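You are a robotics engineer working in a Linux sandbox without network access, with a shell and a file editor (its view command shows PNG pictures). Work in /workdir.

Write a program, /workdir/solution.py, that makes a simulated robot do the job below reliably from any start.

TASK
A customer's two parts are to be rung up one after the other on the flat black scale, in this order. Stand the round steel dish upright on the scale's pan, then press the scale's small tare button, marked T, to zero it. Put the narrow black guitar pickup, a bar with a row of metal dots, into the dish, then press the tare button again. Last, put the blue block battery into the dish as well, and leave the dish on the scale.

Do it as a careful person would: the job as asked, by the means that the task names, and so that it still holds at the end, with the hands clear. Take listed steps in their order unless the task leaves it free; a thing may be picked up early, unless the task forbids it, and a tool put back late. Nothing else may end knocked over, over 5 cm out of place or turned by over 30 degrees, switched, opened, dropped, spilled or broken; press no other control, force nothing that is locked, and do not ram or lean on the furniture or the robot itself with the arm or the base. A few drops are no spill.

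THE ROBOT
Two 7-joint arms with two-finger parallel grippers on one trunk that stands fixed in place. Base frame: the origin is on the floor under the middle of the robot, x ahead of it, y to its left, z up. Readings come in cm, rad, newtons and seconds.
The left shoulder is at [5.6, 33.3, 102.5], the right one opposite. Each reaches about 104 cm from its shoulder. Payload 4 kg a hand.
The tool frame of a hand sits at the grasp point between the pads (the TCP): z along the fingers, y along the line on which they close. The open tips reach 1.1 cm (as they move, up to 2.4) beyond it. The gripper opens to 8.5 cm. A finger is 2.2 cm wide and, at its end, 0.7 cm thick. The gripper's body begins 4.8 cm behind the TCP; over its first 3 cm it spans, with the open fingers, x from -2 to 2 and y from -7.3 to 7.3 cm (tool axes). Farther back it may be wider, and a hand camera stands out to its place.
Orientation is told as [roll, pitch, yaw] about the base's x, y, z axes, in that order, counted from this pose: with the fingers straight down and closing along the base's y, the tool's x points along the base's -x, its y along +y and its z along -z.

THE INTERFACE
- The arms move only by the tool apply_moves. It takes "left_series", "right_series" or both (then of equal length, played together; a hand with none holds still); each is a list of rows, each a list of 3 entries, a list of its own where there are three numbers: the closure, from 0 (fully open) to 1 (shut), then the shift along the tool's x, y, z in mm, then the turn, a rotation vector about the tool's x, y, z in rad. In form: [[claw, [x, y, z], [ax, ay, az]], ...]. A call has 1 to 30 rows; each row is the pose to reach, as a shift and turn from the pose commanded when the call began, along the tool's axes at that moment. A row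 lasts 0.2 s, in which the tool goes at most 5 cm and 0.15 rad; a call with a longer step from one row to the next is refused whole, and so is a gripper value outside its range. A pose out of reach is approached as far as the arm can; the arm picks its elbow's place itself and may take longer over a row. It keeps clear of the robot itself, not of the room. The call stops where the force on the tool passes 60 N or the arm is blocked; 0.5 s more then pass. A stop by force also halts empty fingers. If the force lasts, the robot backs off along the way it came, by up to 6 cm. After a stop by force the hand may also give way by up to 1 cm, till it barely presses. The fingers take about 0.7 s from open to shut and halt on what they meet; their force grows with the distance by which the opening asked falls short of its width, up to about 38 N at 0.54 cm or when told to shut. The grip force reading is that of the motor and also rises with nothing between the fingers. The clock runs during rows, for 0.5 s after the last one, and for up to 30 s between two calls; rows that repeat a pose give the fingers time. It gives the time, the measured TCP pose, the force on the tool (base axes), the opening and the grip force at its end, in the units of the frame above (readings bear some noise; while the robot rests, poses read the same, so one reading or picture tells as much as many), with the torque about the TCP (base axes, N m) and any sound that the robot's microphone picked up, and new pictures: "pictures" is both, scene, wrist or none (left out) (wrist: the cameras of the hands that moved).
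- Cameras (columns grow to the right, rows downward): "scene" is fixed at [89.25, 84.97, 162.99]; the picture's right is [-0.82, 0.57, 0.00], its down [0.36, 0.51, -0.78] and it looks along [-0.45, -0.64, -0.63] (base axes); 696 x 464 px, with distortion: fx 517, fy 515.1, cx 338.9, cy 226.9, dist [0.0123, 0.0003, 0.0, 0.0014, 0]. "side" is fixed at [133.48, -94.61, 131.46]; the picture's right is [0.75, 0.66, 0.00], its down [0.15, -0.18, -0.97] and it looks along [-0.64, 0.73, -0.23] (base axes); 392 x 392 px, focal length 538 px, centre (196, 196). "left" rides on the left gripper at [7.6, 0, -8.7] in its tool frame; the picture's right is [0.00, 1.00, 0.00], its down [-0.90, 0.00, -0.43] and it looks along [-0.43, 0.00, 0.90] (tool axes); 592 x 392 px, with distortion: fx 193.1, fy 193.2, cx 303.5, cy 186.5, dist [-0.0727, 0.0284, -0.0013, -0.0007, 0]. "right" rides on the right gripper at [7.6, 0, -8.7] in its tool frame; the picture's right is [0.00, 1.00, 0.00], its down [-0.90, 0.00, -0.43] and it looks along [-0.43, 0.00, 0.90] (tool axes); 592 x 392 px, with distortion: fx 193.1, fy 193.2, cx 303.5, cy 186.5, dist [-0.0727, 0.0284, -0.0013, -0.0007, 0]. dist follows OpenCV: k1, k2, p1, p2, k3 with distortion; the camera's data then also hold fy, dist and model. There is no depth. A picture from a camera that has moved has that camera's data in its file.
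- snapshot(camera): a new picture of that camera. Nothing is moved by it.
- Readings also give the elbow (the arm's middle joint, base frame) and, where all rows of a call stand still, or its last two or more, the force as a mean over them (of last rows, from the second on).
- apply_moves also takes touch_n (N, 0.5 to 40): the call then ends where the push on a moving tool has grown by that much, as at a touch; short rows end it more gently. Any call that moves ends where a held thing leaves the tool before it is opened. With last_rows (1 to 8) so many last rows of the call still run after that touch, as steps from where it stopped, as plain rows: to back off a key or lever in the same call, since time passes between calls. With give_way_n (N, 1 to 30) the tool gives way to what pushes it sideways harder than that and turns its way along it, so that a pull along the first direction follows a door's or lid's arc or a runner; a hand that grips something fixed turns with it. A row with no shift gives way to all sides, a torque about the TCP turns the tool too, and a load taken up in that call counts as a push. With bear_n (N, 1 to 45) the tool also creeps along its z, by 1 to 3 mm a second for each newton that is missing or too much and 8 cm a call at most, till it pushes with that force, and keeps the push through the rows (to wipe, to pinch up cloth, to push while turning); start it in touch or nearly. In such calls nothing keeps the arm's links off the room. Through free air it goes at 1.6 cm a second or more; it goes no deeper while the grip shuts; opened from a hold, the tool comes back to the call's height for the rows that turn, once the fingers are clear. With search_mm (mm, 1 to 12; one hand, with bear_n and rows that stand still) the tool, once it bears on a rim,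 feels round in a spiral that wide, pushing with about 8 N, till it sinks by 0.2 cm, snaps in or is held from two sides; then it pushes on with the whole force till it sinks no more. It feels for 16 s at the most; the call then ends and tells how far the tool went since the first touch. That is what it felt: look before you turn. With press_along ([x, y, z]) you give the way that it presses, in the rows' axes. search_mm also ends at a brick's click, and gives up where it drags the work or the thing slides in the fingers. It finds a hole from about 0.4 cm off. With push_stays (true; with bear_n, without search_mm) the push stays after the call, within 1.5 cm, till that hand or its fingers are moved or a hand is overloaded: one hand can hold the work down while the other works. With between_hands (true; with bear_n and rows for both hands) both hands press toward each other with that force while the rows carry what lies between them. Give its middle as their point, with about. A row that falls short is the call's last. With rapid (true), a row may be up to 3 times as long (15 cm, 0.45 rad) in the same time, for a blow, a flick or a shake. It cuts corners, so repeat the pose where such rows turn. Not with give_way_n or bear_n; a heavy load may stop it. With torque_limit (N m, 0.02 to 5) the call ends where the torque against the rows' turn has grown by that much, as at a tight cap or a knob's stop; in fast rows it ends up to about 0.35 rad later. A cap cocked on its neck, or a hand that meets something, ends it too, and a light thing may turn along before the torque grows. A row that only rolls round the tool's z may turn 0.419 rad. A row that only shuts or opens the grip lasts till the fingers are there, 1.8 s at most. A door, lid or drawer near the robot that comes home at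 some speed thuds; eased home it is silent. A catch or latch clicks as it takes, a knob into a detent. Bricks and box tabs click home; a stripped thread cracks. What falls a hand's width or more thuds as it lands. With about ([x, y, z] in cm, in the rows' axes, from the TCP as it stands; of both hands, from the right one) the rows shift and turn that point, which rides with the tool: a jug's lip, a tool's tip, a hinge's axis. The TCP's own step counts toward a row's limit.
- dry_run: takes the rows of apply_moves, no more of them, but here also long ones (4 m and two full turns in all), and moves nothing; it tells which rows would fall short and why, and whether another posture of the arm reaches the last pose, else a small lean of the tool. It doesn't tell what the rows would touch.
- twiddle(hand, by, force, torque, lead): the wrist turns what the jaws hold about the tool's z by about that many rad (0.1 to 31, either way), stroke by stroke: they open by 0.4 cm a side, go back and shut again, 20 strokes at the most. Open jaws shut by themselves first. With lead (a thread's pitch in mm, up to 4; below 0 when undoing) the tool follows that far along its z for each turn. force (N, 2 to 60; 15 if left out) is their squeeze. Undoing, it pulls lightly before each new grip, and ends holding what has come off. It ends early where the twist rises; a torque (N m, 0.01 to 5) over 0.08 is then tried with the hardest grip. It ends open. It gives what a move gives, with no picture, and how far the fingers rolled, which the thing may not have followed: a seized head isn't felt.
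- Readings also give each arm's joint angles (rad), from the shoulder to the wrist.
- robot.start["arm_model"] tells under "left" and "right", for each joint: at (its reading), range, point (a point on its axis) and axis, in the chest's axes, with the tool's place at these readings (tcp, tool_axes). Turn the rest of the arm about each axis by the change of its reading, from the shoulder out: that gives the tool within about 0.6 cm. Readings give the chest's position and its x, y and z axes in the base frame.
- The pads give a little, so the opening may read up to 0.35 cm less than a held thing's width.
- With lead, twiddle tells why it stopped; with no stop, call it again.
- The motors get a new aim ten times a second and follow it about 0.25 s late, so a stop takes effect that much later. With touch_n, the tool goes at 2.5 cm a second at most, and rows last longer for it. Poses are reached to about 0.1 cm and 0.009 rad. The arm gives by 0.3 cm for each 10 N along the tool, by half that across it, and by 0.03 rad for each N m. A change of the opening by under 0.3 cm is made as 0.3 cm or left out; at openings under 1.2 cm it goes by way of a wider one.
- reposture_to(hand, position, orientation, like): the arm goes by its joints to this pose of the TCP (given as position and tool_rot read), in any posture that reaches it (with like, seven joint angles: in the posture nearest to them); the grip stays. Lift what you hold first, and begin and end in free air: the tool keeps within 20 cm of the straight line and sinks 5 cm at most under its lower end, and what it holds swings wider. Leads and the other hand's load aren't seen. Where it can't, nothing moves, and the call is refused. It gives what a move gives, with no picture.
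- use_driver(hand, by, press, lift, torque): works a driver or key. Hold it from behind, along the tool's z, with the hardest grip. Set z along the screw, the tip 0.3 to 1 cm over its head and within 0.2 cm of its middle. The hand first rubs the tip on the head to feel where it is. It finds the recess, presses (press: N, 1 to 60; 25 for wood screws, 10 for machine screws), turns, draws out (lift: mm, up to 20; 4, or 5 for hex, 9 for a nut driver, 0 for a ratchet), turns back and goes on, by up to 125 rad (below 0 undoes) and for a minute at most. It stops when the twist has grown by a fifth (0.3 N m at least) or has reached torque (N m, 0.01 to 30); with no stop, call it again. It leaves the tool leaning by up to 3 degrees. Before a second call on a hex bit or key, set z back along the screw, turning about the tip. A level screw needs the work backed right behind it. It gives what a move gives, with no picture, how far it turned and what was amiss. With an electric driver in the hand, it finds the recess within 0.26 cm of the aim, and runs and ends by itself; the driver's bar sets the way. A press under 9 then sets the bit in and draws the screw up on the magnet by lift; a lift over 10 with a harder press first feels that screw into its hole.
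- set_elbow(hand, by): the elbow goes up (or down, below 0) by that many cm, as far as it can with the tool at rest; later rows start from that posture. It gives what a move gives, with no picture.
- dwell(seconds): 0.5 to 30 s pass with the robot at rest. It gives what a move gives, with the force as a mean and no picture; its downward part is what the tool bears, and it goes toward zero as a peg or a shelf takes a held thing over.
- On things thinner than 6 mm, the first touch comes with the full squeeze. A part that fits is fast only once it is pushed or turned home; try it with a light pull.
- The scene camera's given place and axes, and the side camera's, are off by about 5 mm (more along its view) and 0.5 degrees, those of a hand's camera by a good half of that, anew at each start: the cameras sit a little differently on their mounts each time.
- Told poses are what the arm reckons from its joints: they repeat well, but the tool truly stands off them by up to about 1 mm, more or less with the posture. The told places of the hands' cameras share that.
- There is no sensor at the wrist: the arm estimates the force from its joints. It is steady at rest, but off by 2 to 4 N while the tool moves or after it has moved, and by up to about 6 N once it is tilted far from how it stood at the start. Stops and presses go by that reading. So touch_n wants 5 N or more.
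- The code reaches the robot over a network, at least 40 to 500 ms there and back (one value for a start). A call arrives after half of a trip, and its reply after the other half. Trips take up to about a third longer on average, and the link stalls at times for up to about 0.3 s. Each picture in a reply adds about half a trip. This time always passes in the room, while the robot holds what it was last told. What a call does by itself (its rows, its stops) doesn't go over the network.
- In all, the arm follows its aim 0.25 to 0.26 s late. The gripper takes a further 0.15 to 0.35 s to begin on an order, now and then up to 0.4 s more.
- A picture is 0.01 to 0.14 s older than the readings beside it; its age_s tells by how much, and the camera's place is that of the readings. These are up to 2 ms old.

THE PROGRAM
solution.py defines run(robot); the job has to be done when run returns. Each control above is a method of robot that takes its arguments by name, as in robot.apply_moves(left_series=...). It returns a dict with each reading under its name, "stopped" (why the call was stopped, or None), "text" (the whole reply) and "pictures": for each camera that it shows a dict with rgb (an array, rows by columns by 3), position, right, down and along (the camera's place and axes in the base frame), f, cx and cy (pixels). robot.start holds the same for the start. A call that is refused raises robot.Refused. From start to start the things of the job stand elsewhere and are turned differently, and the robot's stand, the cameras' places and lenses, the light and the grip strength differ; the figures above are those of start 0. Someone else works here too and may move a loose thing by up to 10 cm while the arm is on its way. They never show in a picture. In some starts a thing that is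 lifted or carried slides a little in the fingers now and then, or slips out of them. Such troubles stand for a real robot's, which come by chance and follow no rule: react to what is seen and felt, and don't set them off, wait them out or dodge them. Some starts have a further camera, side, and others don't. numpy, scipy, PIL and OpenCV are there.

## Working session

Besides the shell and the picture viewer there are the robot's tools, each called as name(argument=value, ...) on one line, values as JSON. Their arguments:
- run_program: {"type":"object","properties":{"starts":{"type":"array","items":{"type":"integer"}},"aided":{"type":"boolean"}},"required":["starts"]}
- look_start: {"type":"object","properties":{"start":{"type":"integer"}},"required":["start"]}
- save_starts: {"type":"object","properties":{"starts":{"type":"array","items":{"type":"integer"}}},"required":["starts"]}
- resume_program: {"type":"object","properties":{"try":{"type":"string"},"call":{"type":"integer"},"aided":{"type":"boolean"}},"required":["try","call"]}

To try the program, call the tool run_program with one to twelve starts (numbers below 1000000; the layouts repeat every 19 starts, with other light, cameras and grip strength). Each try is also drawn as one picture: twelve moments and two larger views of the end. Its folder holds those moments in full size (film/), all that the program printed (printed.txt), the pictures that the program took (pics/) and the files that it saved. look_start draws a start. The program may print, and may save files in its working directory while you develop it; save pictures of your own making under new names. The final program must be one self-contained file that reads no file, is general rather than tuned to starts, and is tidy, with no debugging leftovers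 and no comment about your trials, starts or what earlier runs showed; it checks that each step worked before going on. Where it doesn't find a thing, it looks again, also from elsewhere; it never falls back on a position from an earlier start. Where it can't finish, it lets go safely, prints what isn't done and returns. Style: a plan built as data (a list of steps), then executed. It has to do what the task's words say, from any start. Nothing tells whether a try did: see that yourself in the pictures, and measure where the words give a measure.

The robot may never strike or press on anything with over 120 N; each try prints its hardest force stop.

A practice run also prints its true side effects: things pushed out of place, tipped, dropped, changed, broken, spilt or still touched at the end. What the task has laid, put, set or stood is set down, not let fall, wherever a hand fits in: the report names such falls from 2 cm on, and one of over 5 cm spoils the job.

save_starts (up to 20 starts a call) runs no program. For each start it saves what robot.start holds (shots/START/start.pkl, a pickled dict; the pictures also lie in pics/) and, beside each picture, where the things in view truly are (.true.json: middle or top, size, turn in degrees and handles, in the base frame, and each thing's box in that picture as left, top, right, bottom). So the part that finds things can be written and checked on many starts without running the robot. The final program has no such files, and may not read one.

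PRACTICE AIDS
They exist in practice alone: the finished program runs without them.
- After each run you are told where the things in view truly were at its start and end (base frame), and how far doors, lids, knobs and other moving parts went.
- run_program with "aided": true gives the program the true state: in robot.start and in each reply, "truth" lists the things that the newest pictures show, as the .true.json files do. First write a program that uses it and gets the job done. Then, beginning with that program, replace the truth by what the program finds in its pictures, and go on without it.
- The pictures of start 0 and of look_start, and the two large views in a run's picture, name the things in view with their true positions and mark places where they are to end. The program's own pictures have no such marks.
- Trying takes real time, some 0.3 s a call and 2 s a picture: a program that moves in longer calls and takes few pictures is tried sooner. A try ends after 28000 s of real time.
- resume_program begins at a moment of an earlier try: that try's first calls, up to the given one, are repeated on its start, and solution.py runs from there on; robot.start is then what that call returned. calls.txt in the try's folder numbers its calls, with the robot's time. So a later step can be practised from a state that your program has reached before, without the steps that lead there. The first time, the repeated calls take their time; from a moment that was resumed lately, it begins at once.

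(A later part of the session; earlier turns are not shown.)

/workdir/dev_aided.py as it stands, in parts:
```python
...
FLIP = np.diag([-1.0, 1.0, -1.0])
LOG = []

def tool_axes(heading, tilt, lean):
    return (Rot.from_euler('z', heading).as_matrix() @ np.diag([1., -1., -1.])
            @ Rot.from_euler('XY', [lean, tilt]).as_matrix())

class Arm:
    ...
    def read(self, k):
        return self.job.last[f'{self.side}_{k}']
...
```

run_program(starts=[1,2,3,4,5,6,7,8,9], aided=true)

```text
start 1: the program ran to its end; ended at 123 s after 79 calls; force stops 0; side effects: none; picture: runs/006_start1/film.png
truly, at the start (base frame, cm): steel parts dish middle [64.6, 22.3, 92.2], turned -160.0 degrees; kitchen scale pan top [69.8, 0.0, 91.9], turned -90.0 degrees; kitchen scale tare button middle [59.4, -5.5, 92.0], slid to -0.0 (shut 0.0, open 0.2); spare guitar pickup middle [75.0, -17.5, 90.9], turned 31.0 degrees; block battery middle [60.2, -46.7, 92.5], turned 114.0 degrees; kitchen scale middle [68.0, 0.0, 91.0], turned -90.0 degrees
truly, at the end (base frame, cm): steel parts dish middle [70.0, 0.3, 94.0], turned -170.0 degrees; kitchen scale pan top [69.8, 0.0, 91.9], turned -90.0 degrees; kitchen scale tare button middle [59.4, -5.5, 92.0], slid to -0.0 (shut 0.0, open 0.2); spare guitar pickup middle [68.9, 2.4, 94.1], turned 27.0 degrees; block battery middle [71.2, -1.8, 95.7], turned -152.0 degrees; loose guitar neck middle [82.4, 51.5, 91.2], turned -89.0 degrees; kitchen scale middle [68.0, 0.0, 91.0], turned -90.0 degrees
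truly, parts that move: kitchen scale tare button slides from 0 (shut) to 2 (open) mm: -0 at the start, -0 to 1.5 on the way, -0 at the end; white jig wire turns from -8 (shut) to 22 (open) degrees: 12 at the start, 12 to 12 on the way, 12 at the end
: 'block battery', 'centre': [60.2, -46.7, 92.5], 'size': [2.6, 1.8, 4.8], 'yaw': 114.0, 'tilt': 0, 'foot_top_z': [90.1, 94.9]}
right goal [ 60.08 -46.43  99.22  -1.15   0.3    0.  ] got [ 60.14 -46.54  99.25  -1.16   0.3    0.  ] F [-2.2, -0.1, 1.0] w 5.0 0.0 j [-0.112, 0.52, -0.012, 1.379, 0.3, 1.107, -1.173] STOP 
right goal [ 60.08 -46.43  93.72  -1.15   0.3    0.  ] got [ 60.02 -46.38  93.67  -1.15   0.3    0.  ] F [-0.7, -0.1, 2.2] w 5.0 0.0 j [-0.098, 0.571, 0.005, 1.485, 0.318, 0.956, -1.218] STOP 
right grip 0 1.75 39.1 [-0.7, -0.1, 2.3] None
HELD0 [-0.02651369 -0.02726543  1.26962736] {'name': 'block battery', 'centre': [60.2, -46.7, 92.5], 'size': [2.6, 1.8, 4.8], 'yaw': 114.0, 'tilt': 0, 'foot_top_z': [90.1, 95.0]}
right goal [ 60.08 -46.43 101.72  -1.15   0.3    0.  ] got [ 60.11 -46.42 101.68  -1.15   0.3    0.  ] F [-1.5, 1.3, 0.5] w 1.75 38.7 j [-0.127, 0.504, -0.038, 1.325, 0.298, 1.18, -1.154] STOP 
HELD [-0.0657428   0.0317621   1.21390653] {'name': 'block battery', 'centre': [60.2, -46.7, 100.5], 'size': [2.6, 1.8, 4.8], 'yaw': 114.0, 'tilt': 0, 'foot_top_z': [98.0, 102.9]}
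right goal [ 70.85  -1.97 101.77   0.48   0.3    0.  ] got [ 70.8   -2.02 101.62   0.48   0.3    0.  ] F [-1.2, -0.4, 1.4] w 1.75 38.8 j [0.297, 0.883, -0.471, 0.691, 0.393, 1.328, -0.117] STOP 
HELD [-0.00308272 -0.05785765  1.27414402] {'name': 'block battery', 'centre': [71.1, -1.8, 100.4], 'size': [2.6, 1.8, 4.8], 'yaw': -153.0, 'tilt': 0, 'foot_top_z': [97.9, 102.8]}
right goal [70.85 -1.97 95.87  0.48  0.3   0.  ] got [70.87 -1.89 96.94  0.49  0.3   0.  ] F [-0.3, 0.1, 2.7] w 1.75 38.8 j [0.265, 0.895, -0.492, 0.834, 0.424, 1.182, -0.15] STOP stopped in row 22 (right hand): the force on the tool changed by as mu
right grip 2.95 2.92 0.0 [-0.2, 0.2, 2.0] None
right goal [ 70.86  -1.89 102.93   0.49   0.3    0.  ] got [ 70.8   -1.9  102.87   0.48   0.3    0.  ] F [-0.8, -0.3, 0.9] w 2.92 0.1 j [0.297, 0.88, -0.49, 0.663, 0.405, 1.354, -0.108] STOP 
right goal [ 60.03  -5.05 106.     0.48   0.44   0.  ] got [ 60.04  -5.07 106.07   0.47   0.45  -0.01] F [-1.1, 0.6, 1.2] w 8.53 0.0 j [0.145, 0.468, -0.534, 1.37, 0.353, 0.935, -0.253] STOP 
PLACED {'name': 'block battery', 'centre': [71.2, -1.8, 95.7], 'size': [2.6, 1.8, 4.8], 'yaw': -152.0, 'tilt': 0, 'foot_top_z': [93.3, 98.1]}
right goal [ 50.   -30.   116.     0.     0.44   0.  ] got [ 50.11 -30.06 115.95   0.01   0.44   0.01] F [-3.0, 1.5, 1.3] w 8.53 0.0 j [-0.281, 0.0, -0.361, 1.592, 0.03, 1.11, -0.084] STOP

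start 2: the program ran to its end; ended at 138 s after 83 calls; force stops 0; side effects: none; picture: runs/006_start2/film.png
truly, at the start (base frame, cm): steel parts dish middle [54.8, 25.8, 92.2], turned 8.0 degrees; kitchen scale pan top [64.8, -5.0, 91.9], turned -90.0 degrees; kitchen scale tare button middle [54.4, -10.5, 92.0], slid to -0.0 (shut 0.0, open 0.2); spare guitar pickup middle [60.6, -19.6, 90.9], turned 45.0 degrees; block battery middle [72.4, -40.9, 92.5], turned -39.0 degrees; kitchen scale middle [63.0, -5.0, 91.0], turned -90.0 degrees
truly, at the end (base frame, cm): steel parts dish middle [64.8, -5.1, 94.0], turned -12.0 degrees; kitchen scale pan top [64.8, -5.0, 91.9], turned -90.0 degrees; kitchen scale tare button middle [54.4, -10.5, 92.0], slid to -0.0 (shut 0.0, open 0.2); spare guitar pickup middle [63.8, -2.9, 94.1], turned 26.0 degrees; block battery middle [65.8, -7.2, 95.7], turned 25.0 degrees; kitchen scale middle [63.0, -5.0, 91.0], turned -90.0 degrees; loose guitar neck middle [77.4, 46.5, 91.2], turned -89.0 degrees; sanding block middle [83.0, -25.0, 91.6], turned -18.0 degrees; felt wax dauber middle [82.0, -10.0, 93.1], turned -90.0 degrees; white jig wire middle [84.9, 21.3, 92.0], turned to 12.0 degrees (shut -8.0, open 22.0)
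truly, parts that move: kitchen scale tare button slides from 0 (shut) to 2 (open) mm: -0 at the start, -0 to 1.5 on the way, -0 at the end; white jig wire turns from -8 (shut) to 22 (open) degrees: 12 at the start, 12 to 12 on the way, 12 at the end
e': 'block battery', 'centre': [72.4, -40.9, 92.5], 'size': [2.6, 1.8, 4.8], 'yaw': -39.0, 'tilt': 0, 'foot_top_z': [90.1, 94.9]}
right goal [ 72.36 -40.87  99.05  -0.68   0.05   0.  ] got [ 72.33 -40.9   99.12  -0.68   0.06  -0.01] F [0.2, 0.0, 1.3] w 5.05 0.1 j [-0.019, 0.948, 0.344, 0.543, -0.246, 1.63, -0.487] STOP 
right goal [ 72.36 -40.87  93.55  -0.68   0.05   0.  ] got [ 72.31 -40.88  93.53  -0.68   0.05  -0.  ] F [0.6, -0.7, 0.3] w 5.05 0.0 j [-0.002, 0.949, 0.333, 0.721, -0.246, 1.454, -0.466] STOP 
right grip 0 1.75 34.0 [0.6, -0.9, 0.2] None
HELD0 [-0.0080215  -0.06613143  1.0810931 ] {'name': 'block battery', 'centre': [72.4, -40.9, 92.5], 'size': [2.6, 1.8, 4.8], 'yaw': -39.0, 'tilt': 0, 'foot_top_z': [90.1, 95.0]}
right goal [ 72.36 -40.87 101.55  -0.68   0.05   0.  ] got [ 72.34 -40.86 101.48  -0.68   0.05  -0.  ] F [-0.1, 0.0, -1.1] w 1.75 33.7 j [-0.047, 0.976, 0.326, 0.398, -0.251, 1.747, -0.497] STOP 
HELD [ 0.02317193 -0.00854423  1.08212294] {'name': 'block battery', 'centre': [72.4, -40.9, 100.4], 'size': [2.6, 1.8, 4.8], 'yaw': -39.0, 'tilt': 0, 'foot_top_z': [98.0, 102.9]}
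right goal [ 65.78  -7.29 101.6    0.44   0.05   0.  ] got [ 65.91  -7.31 101.68   0.44   0.05  -0.  ] F [-0.4, -0.4, -0.7] w 1.75 33.9 j [0.445, 0.871, 0.152, 0.604, -0.119, 1.618, 0.077] STOP 
HELD [-0.02089427 -0.10607098  1.08023719] {'name': 'block battery', 'centre': [65.9, -7.2, 100.6], 'size': [2.6, 1.8, 4.8], 'yaw': 25.0, 'tilt': 0, 'foot_top_z': [98.2, 103.1]}
right goal [65.78 -7.29 95.7   0.44  0.05  0.  ] got [65.79 -7.27 96.75  0.45  0.05  0.  ] F [-0.4, -0.7, 0.8] w 1.75 33.5 j [0.452, 0.866, 0.141, 0.773, -0.115, 1.456, 0.093] STOP stopped in row 22 (right hand): the force on the tool changed by as mu
right grip 2.95 2.92 0.0 [-0.2, -0.6, 0.0] None
right goal [ 65.79  -7.27 102.74   0.45   0.05   0.  ] got [ 65.75  -7.29 102.81   0.44   0.05   0.  ] F [0.9, 0.3, -1.0] w 2.92 0.0 j [0.44, 0.869, 0.141, 0.572, -0.113, 1.649, 0.08] STOP 
right goal [ 54.87  -9.73 106.     0.44   0.44   0.  ] got [ 54.88  -9.7  106.02   0.45   0.44   0.  ] F [0.2, -0.3, 0.2] w 8.53 0.2 j [0.532, 0.258, 0.122, 1.609, -0.063, 0.834, 0.054] STOP 
PLACED {'name': 'block battery', 'centre': [65.8, -7.2, 95.7], 'size': [2.6, 1.8, 4.8], 'yaw': 25.0, 'tilt': 0, 'foot_top_z': [93.3, 98.1]}
right goal [ 50.   -30.   116.     0.     0.44   0.  ] got [ 49.97 -30.05 116.08   0.     0.45   0.  ] F [1.1, 1.7, -0.5] w 8.53 0.0 j [0.38, -0.028, 0.279, 1.62, 0.056, 1.1, -0.112] STOP

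start 3: the program ran to its end; ended at 121 s after 79 calls; force stops 0; side effects: none; picture: runs/006_start3/film.png
truly, at the start (base frame, cm): steel parts dish middle [68.1, 21.3, 92.2], turned -35.0 degrees; kitchen scale pan top [74.8, -5.0, 91.9], turned -90.0 degrees; kitchen scale tare button middle [64.4, -10.5, 92.0], slid to -0.0 (shut 0.0, open 0.2); spare guitar pickup middle [76.0, -44.8, 90.9], turned 7.0 degrees; block battery middle [66.4, -28.5, 92.5], turned -7.0 degrees
truly, at the end (base frame, cm): steel parts dish middle [74.8, -4.9, 94.0], turned -52.0 degrees; kitchen scale pan top [74.8, -5.0, 91.9], turned -90.0 degrees; kitchen scale tare button middle [64.4, -10.5, 92.0], slid to -0.0 (shut 0.0, open 0.2); spare guitar pickup middle [73.9, -2.8, 94.1], turned 22.0 degrees; block battery middle [75.6, -7.1, 95.7], turned 22.0 degrees; kitchen scale middle [73.0, -5.0, 91.0], turned -90.0 degrees
truly, parts that move: kitchen scale tare button slides from 0 (shut) to 2 (open) mm: -0 at the start, -0 to 1.5 on the way, -0 at the end; white jig wire turns from -8 (shut) to 22 (open) degrees: 12 at the start, 12 to 12 on the way, 12 at the end

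PART {'name': 'block battery', 'centre': [66.4, -28.5, 92.5], 'size': [2.6, 1.8, 4.8], 'yaw': -7.0, 'tilt': 0, 'foot_top_z': [90.1, 94.9]}
right goal [ 66.06 -28.46  99.23  -0.12   0.35   0.  ] got [ 66.12 -28.47  99.19  -0.12   0.35  -0.  ] F [-1.1, 0.8, -0.5] w 5.06 0.1 j [0.176, 0.51, 0.099, 1.415, 0.038, 0.881, -0.241] STOP 
right goal [ 66.06 -28.46  93.73  -0.12   0.35   0.  ] got [ 66.06 -28.5   93.63  -0.12   0.35   0.  ] F [-0.5, 0.6, 0.7] w 4.99 0.1 j [0.176, 0.56, 0.098, 1.527, 0.038, 0.712, -0.25] STOP 
right grip 0 1.76 35.5 [-0.5, 0.4, 0.8] None
HELD0 [-0.09268438  0.0700545   1.23434273] {'name': 'block battery', 'centre': [66.4, -28.6, 92.5], 'size': [2.6, 1.8, 4.8], 'yaw': -7.0, 'tilt': 0, 'foot_top_z': [90.1, 95.0]}
right goal [ 66.06 -28.46 101.73  -0.12   0.35   0.  ] got [ 65.99 -28.49 101.78  -0.12   0.35  -0.  ] F [-0.7, 0.9, -1.8] w 1.76 36.0 j [0.175, 0.483, 0.098, 1.374, 0.038, 0.944, -0.237] STOP 
HELD [-0.104182    0.06882876  1.21860934] {'name': 'block battery', 'centre': [66.3, -28.6, 100.6], 'size': [2.6, 1.8, 4.8], 'yaw': -7.0, 'tilt': 0, 'foot_top_z': [98.2, 103.1]}
right goal [ 75.39  -7.25 101.78   0.39   0.35   0.  ] got [ 75.46  -7.24 101.78   0.39   0.35  -0.  ] F [-1.2, -2.2, -2.7] w 1.76 35.9 j [0.33, 0.867, -0.059, 0.667, 0.037, 1.258, 0.024] STOP 
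HELD [-0.14491153 -0.03835415  1.202967  ] {'name': 'block battery', 'centre': [75.7, -7.1, 100.6], 'size': [2.6, 1.8, 4.8], 'yaw': 22.0, 'tilt': 0, 'foot_top_z': [98.1, 103.0]}
right goal [75.39 -7.25 95.88  0.39  0.35  0.  ] got [75.36 -7.17 96.9   0.39  0.35  0.  ] F [0.1, 0.2, 1.6] w 1.76 35.9 j [0.326, 0.873, -0.061, 0.815, 0.04, 1.105, 0.019] STOP stopped in row 22 (right hand): the force on the tool changed by as mu
right grip 2.96 2.91 0.2 [0.2, 0.2, 1.2] None
right goal [ 75.36  -7.17 102.89   0.39   0.35   0.  ] got [ 75.35  -7.2  102.92   0.39   0.35   0.  ] F [-0.7, 0.1, -0.4] w 2.91 0.0 j [0.33, 0.866, -0.059, 0.635, 0.037, 1.29, 0.023] STOP 
right goal [ 64.61  -9.15 106.     0.39   0.44   0.  ] got [ 64.6   -9.15 105.98   0.39   0.45  -0.  ] F [1.8, 0.0, -2.1] w 8.48 0.0 j [0.34, 0.473, -0.073, 1.293, 0.051, 0.93, -0.031] STOP 
PLACED {'name': 'block battery', 'centre': [75.6, -7.1, 95.7], 'size': [2.6, 1.8, 4.8], 'yaw': 22.0, 'tilt': 0, 'foot_top_z': [93.3, 98.1]}
right goal [ 50.   -30.   116.     0.     0.44   0.  ] got [ 49.99 -30.04 115.97   0.     0.44   0.01] F [1.3, 0.2, -0.8] w 8.48 0.0 j [0.154, -0.014, 0.066, 1.604, 0.035, 1.112, -0.096] STOP

start 4: the program ran to its end; ended at 165 s after 80 calls; force stops 0; side effects: none; picture: runs/006_start4/film.png
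truly, at the start (base frame, cm): steel parts dish middle [68.4, 47.4, 92.2], turned -95.0 degrees; kitchen scale pan top [69.8, 0.0, 91.9], turned -90.0 degrees; kitchen scale tare button middle [59.4, -5.5, 92.0], slid to -0.0 (shut 0.0, open 0.2); spare guitar pickup middle [63.4, -31.5, 90.9], turned -163.0 degrees; block battery middle [56.8, -20.2, 92.5], turned -78.0 degrees; kitchen scale middle [68.0, 0.0, 91.0], turned -90.0 degrees
truly, at the end (base frame, cm): steel parts dish middle [69.8, 0.0, 94.0], turned -135.0 degrees; kitchen scale pan top [69.8, 0.0, 91.9], turned -90.0 degrees; kitchen scale tare button middle [59.4, -5.5, 92.0], slid to -0.0 (shut 0.0, open 0.2); spare guitar pickup middle [68.7, 2.0, 94.1], turned -153.0 degrees; block battery middle [70.8, -2.2, 95.7], turned -152.0 degrees; loose guitar neck middle [82.4, 51.5, 91.2], turned -89.0 degrees; kitchen scale middle [68.0, 0.0, 91.0], turned -90.0 degrees
truly, parts that move: kitchen scale tare button slides from 0 (shut) to 2 (open) mm: -0 at the start, -0 to 1.4 on the way, -0 at the end; white jig wire turns from -8 (shut) to 22 (open) degrees: 12 at the start, 12 to 12 on the way, 12 at the end
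attery', 'centre': [56.8, -20.2, 92.5], 'size': [2.6, 1.8, 4.8], 'yaw': -78.0, 'tilt': 0, 'foot_top_z': [90.1, 94.9]}
right goal [ 56.85 -20.44  99.2    1.78   0.25   0.  ] got [ 56.88 -20.38  99.19   1.78   0.25   0.  ] F [0.2, 0.2, -0.2] w 5.04 0.0 j [0.014, 0.572, -0.141, 1.286, -0.18, 1.311, 1.7] STOP 
right goal [ 56.85 -20.44  93.7    1.78   0.25   0.  ] got [ 56.8  -20.4   93.72   1.78   0.25   0.  ] F [1.5, 0.1, 0.4] w 5.04 0.1 j [0.007, 0.62, -0.148, 1.389, -0.18, 1.164, 1.721] STOP 
right grip 0 1.77 31.5 [1.5, -0.2, 1.1] None
HELD0 [-0.09159611 -0.06680949  1.23598003] {'name': 'block battery', 'centre': [56.7, -20.2, 92.5], 'size': [2.6, 1.8, 4.8], 'yaw': -78.0, 'tilt': 0, 'foot_top_z': [90.1, 95.0]}
right goal [ 56.85 -20.44 101.7    1.78   0.25   0.  ] got [ 56.87 -20.45 101.68   1.78   0.25   0.  ] F [-0.4, -0.9, -3.3] w 1.77 31.7 j [0.01, 0.562, -0.155, 1.223, -0.166, 1.388, 1.676] STOP 
HELD [-0.13081995 -0.03082266  1.18394937] {'name': 'block battery', 'centre': [56.8, -20.3, 100.5], 'size': [2.6, 1.8, 4.8], 'yaw': -78.0, 'tilt': 0, 'foot_top_z': [98.1, 102.9]}
right goal [ 70.68  -2.25 101.75   0.48   0.25   0.  ] got [ 70.68  -2.25 101.76   0.47   0.25  -0.  ] F [1.2, -0.4, -0.1] w 1.77 31.8 j [0.504, 0.883, 0.234, 0.611, -0.204, 1.407, 0.101] STOP 
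HELD [-0.07856637  0.05283046  1.17793729] {'name': 'block battery', 'centre': [70.9, -2.2, 100.6], 'size': [2.6, 1.8, 4.8], 'yaw': -153.0, 'tilt': 0, 'foot_top_z': [98.2, 103.1]}
right goal [70.68 -2.25 95.85  0.48  0.25  0.  ] got [70.75 -2.2  96.93  0.48  0.25  0.  ] F [0.3, 0.4, -0.4] w 1.77 32.0 j [0.513, 0.887, 0.22, 0.757, -0.201, 1.258, 0.124] STOP stopped in row 2 (right hand): the force on the tool changed by as muc
right grip 2.9699999999999998 2.91 0.0 [0.6, 0.7, -0.4] None
right goal [ 70.66  -2.25 102.95   0.48   0.24  -0.  ] got [ 70.69  -2.25 102.88   0.48   0.24  -0.  ] F [0.5, 0.5, -2.4] w 2.91 0.0 j [0.492, 0.901, 0.22, 0.534, -0.195, 1.473, 0.099] STOP 
right goal [ 60.03  -5.05 106.     0.48   0.44   0.  ] got [ 59.98  -5.05 106.04   0.48   0.45   0.  ] F [0.1, -0.6, -0.1] w 8.53 0.1 j [0.614, 0.41, 0.215, 1.396, -0.136, 0.899, 0.101] STOP 
PLACED {'name': 'block battery', 'centre': [70.8, -2.2, 95.7], 'size': [2.6, 1.8, 4.8], 'yaw': -152.0, 'tilt': 0, 'foot_top_z': [93.3, 98.1]}
right goal [ 50.   -30.   116.     0.     0.44   0.  ] got [ 49.97 -30.   116.06  -0.     0.44   0.  ] F [0.5, 0.1, -1.3] w 8.53 0.1 j [0.483, -0.026, 0.382, 1.613, 0.058, 1.112, -0.119] STOP

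start 5: the program ran to its end; ended at 136 s after 80 calls; force stops 0; side effects: none; picture: runs/006_start5/film.png
truly, at the start (base frame, cm): steel parts dish middle [64.9, 28.2, 92.2], turned 129.0 degrees; kitchen scale pan top [69.8, -5.0, 91.9], turned -90.0 degrees; kitchen scale tare button middle [59.4, -10.5, 92.0], slid to -0.0 (shut 0.0, open 0.2); spare guitar pickup middle [59.0, -32.3, 90.9], turned -69.0 degrees; block battery middle [78.4, -23.9, 92.5], turned -64.0 degrees; kitchen scale middle [68.0, -5.0, 91.0], turned -90.0 degrees
truly, at the end (base frame, cm): steel parts dish middle [70.0, -4.8, 94.0], turned 105.0 degrees; kitchen scale pan top [69.8, -5.0, 91.9], turned -90.0 degrees; kitchen scale tare button middle [59.4, -10.5, 92.0], slid to -0.0 (shut 0.0, open 0.2); spare guitar pickup middle [69.1, -2.7, 94.1], turned 23.0 degrees; block battery middle [71.0, -7.1, 95.7], turned 24.0 degrees; kitchen scale middle [68.0, -5.0, 91.0], turned -90.0 degrees; loose guitar neck middle [82.4, 46.5, 91.2], turned -89.0 degrees
truly, parts that move: kitchen scale tare button slides from 0 (shut) to 2 (open) mm: -0 at the start, -0 to 1.5 on the way, -0 at the end; white jig wire turns from -8 (shut) to 22 (open) degrees: 12 at the start, 12 to 12 on the way, 12 at the end
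PART {'name': 'block battery', 'centre': [78.4, -23.9, 92.5], 'size': [2.6, 1.8, 4.8], 'yaw': -64.0, 'tilt': 0, 'foot_top_z': [90.1, 94.9]}
right goal [ 78.17 -23.43  99.22  -1.12   0.55   0.  ] got [ 78.21 -23.33  99.18  -1.11   0.55  -0.  ] F [2.6, 0.5, -0.2] w 5.05 0.1 j [0.382, 1.159, 0.297, 0.209, 0.272, 1.681, -1.342] STOP 
right goal [ 78.17 -23.43  93.72  -1.12   0.55   0.  ] got [ 78.13 -23.46  93.76  -1.12   0.55  -0.  ] F [3.4, 0.2, 0.4] w 5.05 0.1 j [0.414, 1.129, 0.298, 0.459, 0.276, 1.487, -1.426] STOP 
right grip 0 1.75 43.7 [3.5, 0.2, 0.3] None
HELD0 [-0.20962824  0.08212326  1.38560881] {'name': 'block battery', 'centre': [78.3, -24.0, 92.5], 'size': [2.6, 1.8, 4.8], 'yaw': -64.0, 'tilt': 0, 'foot_top_z': [90.1, 95.0]}
right goal [ 78.17 -23.43 101.72  -1.12   0.55   0.  ] got [ 77.99 -23.49 101.62  -1.11   0.55   0.01] F [2.5, 1.3, -0.5] w 1.75 44.0 j [0.358, 1.203, 0.307, 0.021, 0.262, 1.805, -1.3] STOP 
HELD [-0.2263143   0.04438639  1.41188232] {'name': 'block battery', 'centre': [78.2, -24.0, 100.3], 'size': [2.6, 1.8, 4.8], 'yaw': -64.0, 'tilt': 1, 'foot_top_z': [97.9, 102.8]}
right goal [ 70.49  -7.21 101.77   0.42   0.55   0.  ] got [ 70.62  -7.28 101.95   0.41   0.55   0.  ] F [1.6, 0.7, -0.1] w 1.75 43.9 j [0.211, 0.607, -0.279, 1.274, 0.222, 0.733, -0.11] STOP 
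HELD [-0.16584219  0.03052139  1.24774389] {'name': 'block battery', 'centre': [71.1, -7.1, 100.8], 'size': [2.6, 1.8, 4.8], 'yaw': 23.0, 'tilt': 1, 'foot_top_z': [98.3, 103.2]}
right goal [70.49 -7.21 95.87  0.42  0.55  0.  ] got [70.54 -7.17 96.95  0.42  0.56 -0.  ] F [2.1, 1.2, 1.7] w 1.75 43.3 j [0.222, 0.646, -0.253, 1.374, 0.243, 0.588, -0.127] STOP stopped in row 3 (right hand): the force on the tool changed by as muc
right grip 2.95 2.92 0.2 [2.5, 0.8, 0.8] None
right goal [ 70.55  -7.2  102.91   0.42   0.55   0.  ] got [ 70.45  -7.22 102.91   0.42   0.55   0.  ] F [2.9, 1.6, -1.0] w 2.92 0.2 j [0.209, 0.599, -0.281, 1.253, 0.209, 0.764, -0.094] STOP 
right goal [ 59.73  -9.42 106.     0.41   0.44   0.  ] got [ 59.7   -9.47 106.     0.41   0.45  -0.  ] F [3.5, 0.3, 0.0] w 8.47 0.1 j [0.208, 0.38, -0.3, 1.459, 0.175, 0.876, -0.129] STOP 
PLACED {'name': 'block battery', 'centre': [71.0, -7.1, 95.7], 'size': [2.6, 1.8, 4.8], 'yaw': 24.0, 'tilt': 0, 'foot_top_z': [93.3, 98.1]}
right goal [ 50.   -30.   116.     0.     0.44   0.  ] got [ 50.05 -29.94 116.07   0.     0.44  -0.  ] F [2.3, 0.7, 0.2] w 8.47 0.1 j [-0.047, -0.007, -0.14, 1.593, 0.044, 1.115, -0.103] STOP

start 6: the program ran to its end; ended at 135 s after 83 calls; force stops 0; side effects: none; picture: runs/006_start6/film.png
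truly, at the start (base frame, cm): steel parts dish middle [64.6, 30.0, 92.2], turned -170.0 degrees; kitchen scale pan top [69.8, 0.0, 91.9], turned -90.0 degrees; kitchen scale tare button middle [59.4, -5.5, 92.0], slid to -0.0 (shut 0.0, open 0.2); spare guitar pickup middle [76.4, -31.6, 90.9], turned -69.0 degrees; block battery middle [67.6, -31.2, 92.5], turned 166.0 degrees
truly, at the end (base frame, cm): steel parts dish middle [69.8, -0.3, 94.0], turned 169.0 degrees; kitchen scale pan top [69.8, 0.0, 91.9], turned -90.0 degrees; kitchen scale tare button middle [59.4, -5.5, 92.0], slid to -0.0 (shut 0.0, open 0.2); spare guitar pickup middle [68.7, 1.8, 94.1], turned 28.0 degrees; block battery middle [70.8, -2.4, 95.7], turned -153.0 degrees; loose guitar neck middle [82.4, 51.5, 91.2], turned -89.0 degrees; kitchen scale middle [68.0, 0.0, 91.0], turned -90.0 degrees
truly, parts that move: kitchen scale tare button slides from 0 (shut) to 2 (open) mm: -0 at the start, -0 to 1.5 on the way, -0 at the end; white jig wire turns from -8 (shut) to 22 (open) degrees: 12 at the start, 12 to 12 on the way, 12 at the end; red pliers handle turns from 0 (shut) to 32 (open) degrees: -0 at the start, -0 to -0 on the way, -0 at the end
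name': 'block battery', 'centre': [67.6, -31.2, 92.5], 'size': [2.6, 1.8, 4.8], 'yaw': 166.0, 'tilt': 0, 'foot_top_z': [90.1, 94.9]}
right goal [ 67.36 -31.14  99.2   -0.24   0.25   0.  ] got [ 67.34 -31.15  99.16  -0.24   0.25  -0.01] F [0.3, 0.3, -0.2] w 5.0 0.0 j [0.211, 0.602, 0.26, 1.239, -0.089, 1.077, -0.222] STOP 
right goal [ 67.36 -31.14  93.7   -0.24   0.25   0.  ] got [ 67.41 -31.19  93.62  -0.25   0.25   0.  ] F [-0.6, -0.1, -0.1] w 5.0 0.0 j [0.204, 0.648, 0.248, 1.344, -0.105, 0.925, -0.22] STOP 
right grip 0 1.76 22.6 [-0.6, -0.2, -0.4] None
HELD0 [-0.13829275  0.00164576  1.2033588 ] {'name': 'block battery', 'centre': [67.6, -31.2, 92.5], 'size': [2.6, 1.8, 4.8], 'yaw': 166.0, 'tilt': 0, 'foot_top_z': [90.1, 95.0]}
right goal [ 67.36 -31.14 101.7   -0.24   0.25   0.  ] got [ 67.3  -31.14 101.63  -0.25   0.25   0.  ] F [0.3, 1.1, -1.9] w 1.76 23.2 j [0.204, 0.583, 0.255, 1.19, -0.087, 1.14, -0.229] STOP 
HELD [-0.12733952 -0.08568792  1.2373125 ] {'name': 'block battery', 'centre': [67.5, -31.1, 100.4], 'size': [2.6, 1.8, 4.8], 'yaw': 166.0, 'tilt': 0, 'foot_top_z': [98.0, 102.9]}
right goal [ 70.67  -2.55 101.75   0.47   0.25   0.  ] got [ 70.58  -2.56 101.68   0.48   0.24  -0.  ] F [-0.5, 1.6, 0.9] w 1.76 22.4 j [0.457, 0.883, 0.073, 0.607, -0.068, 1.407, 0.065] STOP 
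HELD [-0.22024328 -0.13894879  1.26356089] {'name': 'block battery', 'centre': [70.6, -2.4, 100.4], 'size': [2.6, 1.8, 4.8], 'yaw': -152.0, 'tilt': 0, 'foot_top_z': [98.0, 102.8]}
right goal [70.67 -2.55 95.85  0.47  0.25  0.  ] got [70.64 -2.47 96.89  0.47  0.26  0.  ] F [-0.6, 1.9, 2.2] w 1.76 23.1 j [0.457, 0.876, 0.066, 0.775, -0.07, 1.237, 0.066] STOP stopped in row 22 (right hand): the force on the tool changed by as mu
right grip 2.96 2.95 0.2 [-0.3, 2.1, 1.4] None
right goal [ 70.64  -2.47 102.88   0.47   0.26   0.  ] got [ 70.59  -2.5  102.89   0.47   0.26   0.  ] F [-0.4, 2.6, -0.1] w 2.95 0.0 j [0.454, 0.878, 0.068, 0.579, -0.068, 1.429, 0.058] STOP 
right goal [ 60.03  -5.05 106.     0.48   0.44   0.  ] got [ 60.06  -5.09 106.07   0.48   0.45  -0.  ] F [0.4, 0.2, -1.4] w 8.53 0.0 j [0.508, 0.41, 0.052, 1.386, -0.031, 0.899, 0.03] STOP 
PLACED {'name': 'block battery', 'centre': [70.8, -2.4, 95.7], 'size': [2.6, 1.8, 4.8], 'yaw': -153.0, 'tilt': 0, 'foot_top_z': [93.3, 98.1]}
right goal [ 50.   -30.   116.     0.     0.44   0.  ] got [ 50.06 -29.96 116.06  -0.     0.44   0.  ] F [0.3, -0.1, 0.3] w 8.53 0.0 j [0.326, -0.016, 0.23, 1.6, 0.047, 1.119, -0.106] STOP

start 7: the program ran to its end; ended at 119 s after 79 calls; force stops 0; side effects: none; picture: runs/006_start7/film.png
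truly, at the start (base frame, cm): steel parts dish middle [57.3, 32.8, 92.2], turned 157.0 degrees; kitchen scale pan top [64.8, -5.0, 91.9], turned -90.0 degrees; kitchen scale tare button middle [54.4, -10.5, 92.0], slid to -0.0 (shut 0.0, open 0.2); spare guitar pickup middle [71.7, -39.6, 90.9], turned -159.0 degrees; block battery middle [61.2, -45.1, 92.5], turned -154.0 degrees; kitchen scale middle [63.0, -5.0, 91.0], turned -90.0 degrees
truly, at the end (base frame, cm): steel parts dish middle [65.0, -5.0, 94.0], turned 133.0 degrees; kitchen scale pan top [64.8, -5.0, 91.9], turned -90.0 degrees; kitchen scale tare button middle [54.4, -10.5, 92.0], slid to -0.0 (shut 0.0, open 0.2); spare guitar pickup middle [64.0, -2.8, 94.1], turned -155.0 degrees; block battery middle [66.1, -7.1, 95.7], turned -155.0 degrees; kitchen scale middle [63.0, -5.0, 91.0], turned -90.0 degrees; loose guitar neck middle [77.4, 46.5, 91.2], turned -89.0 degrees; sanding block middle [83.0, -25.0, 91.6], turned -18.0 degrees; felt wax dauber middle [82.0, -10.0, 93.1], turned -90.0 degrees; white jig wire middle [84.9, 21.3, 92.0], turned to 12.0 degrees (shut -8.0, open 22.0)
truly, parts that move: kitchen scale tare button slides from 0 (shut) to 2 (open) mm: -0 at the start, -0 to 1.5 on the way, -0 at the end; white jig wire turns from -8 (shut) to 22 (open) degrees: 12 at the start, 12 to 12 on the way, 12 at the end
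ttery', 'centre': [61.2, -45.1, 92.5], 'size': [2.6, 1.8, 4.8], 'yaw': -154.0, 'tilt': 0, 'foot_top_z': [90.1, 94.9]}
right goal [ 61.11 -45.14  99.1    0.45   0.1    0.  ] got [ 61.11 -45.21  99.08   0.46   0.09  -0.  ] F [-1.3, -1.0, -0.7] w 5.06 0.1 j [-0.536, 0.658, -0.55, 1.201, 0.291, 1.285, 0.48] STOP 
right goal [ 61.11 -45.14  93.6    0.45   0.1    0.  ] got [ 61.05 -45.08  93.61   0.45   0.11   0.  ] F [-1.7, 0.1, -0.2] w 5.06 0.0 j [-0.559, 0.703, -0.56, 1.314, 0.323, 1.133, 0.454] STOP 
right grip 0 1.76 30.9 [-1.7, -0.2, -0.3] None
HELD0 [0.02459639 0.07238919 1.13870752] {'name': 'block battery', 'centre': [61.2, -45.1, 92.5], 'size': [2.6, 1.8, 4.8], 'yaw': -154.0, 'tilt': 0, 'foot_top_z': [90.1, 95.0]}
right goal [ 61.11 -45.14 101.6    0.45   0.1    0.  ] got [ 61.09 -45.11 101.55   0.45   0.1   -0.  ] F [-0.3, -0.4, -2.2] w 1.76 30.5 j [-0.539, 0.642, -0.567, 1.15, 0.288, 1.346, 0.483] STOP 
HELD [-0.0109111   0.03459436  1.15472255] {'name': 'block battery', 'centre': [61.2, -45.1, 100.4], 'size': [2.6, 1.8, 4.8], 'yaw': -154.0, 'tilt': 0, 'foot_top_z': [98.0, 102.9]}
right goal [ 65.94  -7.21 101.65   0.44   0.1    0.  ] got [ 66.03  -7.26 101.6    0.44   0.1   -0.  ] F [-1.3, -1.0, -2.0] w 1.76 30.8 j [0.26, 0.866, -0.468, 0.686, 0.367, 1.548, -0.106] STOP 
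HELD [0.07303443 0.01543244 1.11217256] {'name': 'block battery', 'centre': [66.2, -7.2, 100.5], 'size': [2.6, 1.8, 4.8], 'yaw': -155.0, 'tilt': 1, 'foot_top_z': [98.1, 103.0]}
right goal [65.94 -7.21 95.75  0.44  0.1   0.  ] got [65.99 -7.15 96.84  0.44  0.1   0.  ] F [-1.4, -2.6, 1.1] w 1.76 31.0 j [0.223, 0.878, -0.499, 0.833, 0.389, 1.403, -0.145] STOP stopped in row 21 (right hand): the force on the tool changed by as mu
right grip 2.96 2.91 0.0 [-1.3, -2.2, 0.6] None
right goal [ 66.    -7.15 102.84   0.44   0.1    0.  ] got [ 65.95  -7.21 102.87   0.44   0.1    0.  ] F [-2.2, 1.2, -1.4] w 2.91 0.0 j [0.258, 0.866, -0.49, 0.649, 0.377, 1.583, -0.106] STOP 
right goal [ 54.87  -9.73 106.     0.44   0.44   0.  ] got [ 54.94  -9.57 106.02   0.44   0.44  -0.  ] F [-1.5, 0.0, -1.8] w 8.51 0.0 j [0.016, 0.316, -0.583, 1.588, 0.283, 0.855, -0.234] STOP 
PLACED {'name': 'block battery', 'centre': [66.1, -7.1, 95.7], 'size': [2.6, 1.8, 4.8], 'yaw': -155.0, 'tilt': 0, 'foot_top_z': [93.3, 98.1]}
right goal [ 50.   -30.   116.     0.     0.44   0.  ] got [ 50.01 -30.11 115.82   0.     0.45   0.  ] F [-1.0, -0.2, -0.8] w 8.51 0.0 j [-0.321, -0.005, -0.4, 1.602, 0.03, 1.098, -0.086] STOP

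start 8: the program ran to its end; ended at 142 s after 86 calls; force stops 0; side effects: none; picture: runs/006_start8/film.png
truly, at the start (base frame, cm): steel parts dish middle [62.3, 46.8, 92.2], turned -27.0 degrees; kitchen scale pan top [69.8, 5.0, 91.9], turned -90.0 degrees; kitchen scale tare button middle [59.4, -0.5, 92.0], slid to -0.0 (shut 0.0, open 0.2); spare guitar pickup middle [56.8, -10.5, 90.9], turned -128.0 degrees; block battery middle [68.7, -23.4, 92.5], turned -122.0 degrees; kitchen scale middle [68.0, 5.0, 91.0], turned -90.0 degrees
truly, at the end (base frame, cm): steel parts dish middle [70.0, 5.1, 94.0], turned -63.0 degrees; kitchen scale pan top [69.8, 5.0, 91.9], turned -90.0 degrees; kitchen scale tare button middle [59.4, -0.5, 92.0], slid to -0.0 (shut 0.0, open 0.2); spare guitar pickup middle [68.8, 7.1, 94.1], turned -149.0 degrees; block battery middle [71.3, 3.1, 95.7], turned -150.0 degrees; kitchen scale middle [68.0, 5.0, 91.0], turned -90.0 degrees; loose guitar neck middle [82.4, 56.5, 91.2], turned -89.0 degrees
truly, parts that move: kitchen scale tare button slides from 0 (shut) to 2 (open) mm: -0 at the start, -0 to 1.6 on the way, -0 at the end; white jig wire turns from -8 (shut) to 22 (open) degrees: 12 at the start, 12 to 12 on the way, 12 at the end
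lock battery', 'centre': [68.7, -23.4, 92.5], 'size': [2.6, 1.8, 4.8], 'yaw': -122.0, 'tilt': 0, 'foot_top_z': [90.1, 94.9]}
right goal [ 68.52 -23.69  99.23   1.01   0.35   0.  ] got [ 68.46 -23.62  99.3    1.02   0.35  -0.01] F [-0.5, 0.5, -1.1] w 5.0 0.2 j [-0.024, 0.672, -0.061, 1.127, -0.274, 1.159, 1.084] STOP 
right goal [ 68.52 -23.69  93.73   1.01   0.35   0.  ] got [ 68.46 -23.78  93.66   1.01   0.35   0.  ] F [1.4, 0.3, 0.3] w 5.0 0.0 j [-0.04, 0.721, -0.079, 1.225, -0.288, 1.025, 1.127] STOP 
right grip 0 1.76 22.5 [1.3, 0.1, 0.2] None
HELD0 [0.00470561 0.00527122 1.29075562] {'name': 'block battery', 'centre': [68.7, -23.4, 92.5], 'size': [2.6, 1.8, 4.8], 'yaw': -122.0, 'tilt': 0, 'foot_top_z': [90.1, 95.0]}
right goal [ 68.52 -23.69 101.73   1.01   0.35   0.  ] got [ 68.58 -23.63 101.72   1.01   0.35   0.  ] F [-0.7, 1.6, -1.0] w 1.76 23.1 j [-0.028, 0.668, -0.068, 1.052, -0.262, 1.241, 1.052] STOP 
HELD [-0.03950362  0.01487045  1.28215379] {'name': 'block battery', 'centre': [68.8, -23.3, 100.5], 'size': [2.6, 1.8, 4.8], 'yaw': -122.0, 'tilt': 0, 'foot_top_z': [98.1, 102.9]}
right goal [ 70.93   2.86 101.78   0.54   0.35   0.  ] got [ 70.95   2.89 101.75   0.54   0.35  -0.  ] F [-0.7, 1.0, -1.4] w 1.76 22.5 j [0.541, 0.866, 0.141, 0.674, -0.136, 1.255, 0.093] STOP 
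HELD [-0.01457345 -0.00399378  1.22019329] {'name': 'block battery', 'centre': [71.3, 3.1, 100.6], 'size': [2.6, 1.8, 4.8], 'yaw': -149.0, 'tilt': 0, 'foot_top_z': [98.2, 103.0]}
right goal [70.93  2.86 95.88  0.54  0.35  0.  ] got [70.91  2.88 96.91  0.53  0.35 -0.  ] F [-1.3, 1.5, -0.6] w 1.76 22.6 j [0.557, 0.873, 0.162, 0.813, -0.157, 1.114, 0.103] STOP stopped in row 22 (right hand): the force on the tool changed by as mu
right grip 2.96 2.96 0.1 [-1.3, 1.6, -1.1] None
right goal [ 70.91   2.88 102.9    0.53   0.35  -0.  ] got [ 70.9    2.88 102.93   0.53   0.35  -0.  ] F [-0.5, 1.2, -1.2] w 2.96 0.1 j [0.546, 0.869, 0.164, 0.628, -0.15, 1.3, 0.084] STOP 
right goal [ 60.35  -0.63 106.     0.54   0.44   0.  ] got [ 60.33  -0.71 105.99   0.54   0.44   0.  ] F [-1.6, 2.0, -0.2] w 8.52 0.2 j [0.625, 0.469, 0.154, 1.299, -0.108, 0.937, 0.077] STOP 
PLACED {'name': 'block battery', 'centre': [71.3, 3.1, 95.7], 'size': [2.6, 1.8, 4.8], 'yaw': -150.0, 'tilt': 0, 'foot_top_z': [93.3, 98.1]}
right goal [ 50.   -30.   116.     0.     0.44   0.  ] got [ 50.04 -30.07 115.98   0.     0.44   0.  ] F [-1.2, -0.6, -1.9] w 8.52 0.2 j [0.443, -0.023, 0.349, 1.611, 0.049, 1.112, -0.103] STOP

start 9: the program ran to its end; ended at 117 s after 80 calls; force stops 0; side effects: none; picture: runs/006_start9/film.png
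truly, at the start (base frame, cm): steel parts dish middle [61.4, 40.0, 92.2], turned 27.0 degrees; kitchen scale pan top [69.8, 0.0, 91.9], turned -90.0 degrees; kitchen scale tare button middle [59.4, -5.5, 92.0], slid to -0.0 (shut 0.0, open 0.2); spare guitar pickup middle [57.3, -25.5, 90.9], turned -4.0 degrees; block battery middle [71.8, -13.7, 92.5], turned 134.0 degrees; kitchen scale middle [68.0, 0.0, 91.0], turned -90.0 degrees
truly, at the end (base frame, cm): steel parts dish middle [69.6, -0.3, 94.0], turned -9.0 degrees; kitchen scale pan top [69.8, 0.0, 91.9], turned -90.0 degrees; kitchen scale tare button middle [59.4, -5.5, 92.0], slid to -0.0 (shut 0.0, open 0.2); spare guitar pickup middle [68.6, 1.7, 94.1], turned 27.0 degrees; block battery middle [70.6, -2.6, 95.7], turned -153.0 degrees; loose guitar neck middle [82.4, 51.5, 91.2], turned -89.0 degrees; kitchen scale middle [68.0, 0.0, 91.0], turned -90.0 degrees
truly, parts that move: kitchen scale tare button slides from 0 (shut) to 2 (open) mm: -0 at the start, -0 to 1.5 on the way, -0 at the end; white jig wire turns from -8 (shut) to 22 (open) degrees: 12 at the start, 12 to 12 on the way, 12 at the end
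ttery', 'centre': [71.8, -13.7, 92.5], 'size': [2.6, 1.8, 4.8], 'yaw': 134.0, 'tilt': 0, 'foot_top_z': [90.1, 94.9]}
right goal [ 71.63 -13.52  99.2   -0.8    0.25   0.  ] got [ 71.65 -13.47  99.25  -0.8    0.25  -0.  ] F [1.5, -1.1, -0.9] w 5.04 0.0 j [0.431, 0.937, 0.147, 0.574, 0.115, 1.532, -1.15] STOP 
right goal [ 71.63 -13.52  93.7   -0.8    0.25   0.  ] got [ 71.61 -13.56  93.59  -0.8    0.25   0.  ] F [-0.1, -1.2, 1.0] w 5.04 0.0 j [0.438, 0.937, 0.145, 0.756, 0.113, 1.351, -1.178] STOP 
right grip 0 1.76 43.2 [-0.1, -1.2, 1.2] None
HELD0 [-0.04227201  0.11378714  1.19656407] {'name': 'block battery', 'centre': [71.7, -13.8, 92.5], 'size': [2.6, 1.8, 4.8], 'yaw': 134.0, 'tilt': 0, 'foot_top_z': [90.1, 95.0]}
right goal [ 71.63 -13.52 101.7   -0.8    0.25   0.  ] got [ 71.66 -13.5  101.71  -0.81   0.25  -0.  ] F [-1.1, -0.1, -0.6] w 1.76 42.7 j [0.422, 0.96, 0.152, 0.445, 0.101, 1.644, -1.138] STOP 
HELD [-0.03323603  0.17278425  1.13698767] {'name': 'block battery', 'centre': [71.7, -13.8, 100.6], 'size': [2.6, 1.8, 4.8], 'yaw': 134.0, 'tilt': 0, 'foot_top_z': [98.2, 103.0]}
right goal [ 70.48  -2.55 101.75   0.47   0.25   0.  ] got [ 70.44  -2.59 101.74   0.48   0.26  -0.  ] F [-0.7, -1.1, -0.3] w 1.76 42.5 j [0.389, 0.873, -0.157, 0.641, 0.126, 1.377, -0.009] STOP 
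HELD [-0.20107026  0.16889055  1.12620901] {'name': 'block battery', 'centre': [70.6, -2.7, 100.6], 'size': [2.6, 1.8, 4.8], 'yaw': -153.0, 'tilt': 0, 'foot_top_z': [98.2, 103.0]}
right goal [70.48 -2.55 95.85  0.47  0.25  0.  ] got [70.47 -2.53 96.88  0.47  0.25  0.  ] F [-1.0, -0.8, 1.4] w 1.76 42.4 j [0.382, 0.885, -0.155, 0.768, 0.126, 1.244, -0.017] STOP stopped in row 2 (right hand): the force on the tool changed by as muc
right grip 2.96 2.93 0.1 [-0.9, -0.5, 0.8] None
right goal [ 70.47  -2.53 102.88   0.47   0.25   0.  ] got [ 70.45  -2.58 102.84   0.47   0.25   0.  ] F [-0.5, -0.9, -0.9] w 2.93 0.0 j [0.394, 0.885, -0.152, 0.578, 0.12, 1.435, -0.003] STOP 
right goal [ 60.03  -5.05 106.     0.48   0.44   0.  ] got [ 59.99  -5.09 105.96   0.48   0.44  -0.  ] F [1.1, -2.5, -0.1] w 8.51 0.0 j [0.356, 0.424, -0.185, 1.377, 0.113, 0.909, -0.082] STOP 
PLACED {'name': 'block battery', 'centre': [70.6, -2.6, 95.7], 'size': [2.6, 1.8, 4.8], 'yaw': -153.0, 'tilt': 0, 'foot_top_z': [93.3, 98.1]}
right goal [ 50.   -30.   116.     0.     0.44   0.  ] got [ 50.15 -30.1  116.02   0.01   0.44   0.01] F [0.6, -1.1, 0.9] w 8.51 0.1 j [0.082, -0.009, 0.002, 1.597, 0.03, 1.112, -0.084] STOP
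```

```bash
cd /workdir; for r in runs/006_*; do echo $r; grep -E '^(EVENT|HEARD)' $r/printed.txt | cut -c1-200; done; python3 - <<'E'
s=open('solution.py').read()
s=s.replace("LOG = []","LOG = []\nimport builtins\nOUT = open('dbg.txt', 'w')\ndef print(*a):\n    builtins.print(*a, file=OUT, flush=True)\n")
open('solution.py','w').write(s); open('dev_aided.py','w').write(s)
E
```

```text
runs/006_start1
HEARD click
HEARD click
runs/006_start2
EVENT moved at hover [54.8 25.8 92.2] [58.3 19.1 92.2]
HEARD click
HEARD click
runs/006_start3
HEARD click
HEARD click
runs/006_start4
HEARD click
HEARD click
runs/006_start5
HEARD click
HEARD click
runs/006_start6
EVENT moved at hover [64.6 30.  92.2] [70.  22.8 92.2]
HEARD click
HEARD click
runs/006_start7
HEARD click
HEARD click
runs/006_start8
HEARD click
EVENT moved at grasp [ 56.8 -10.5  90.9] [ 57.5 -19.8  90.9]
HEARD click
runs/006_start9
HEARD click
HEARD click
```

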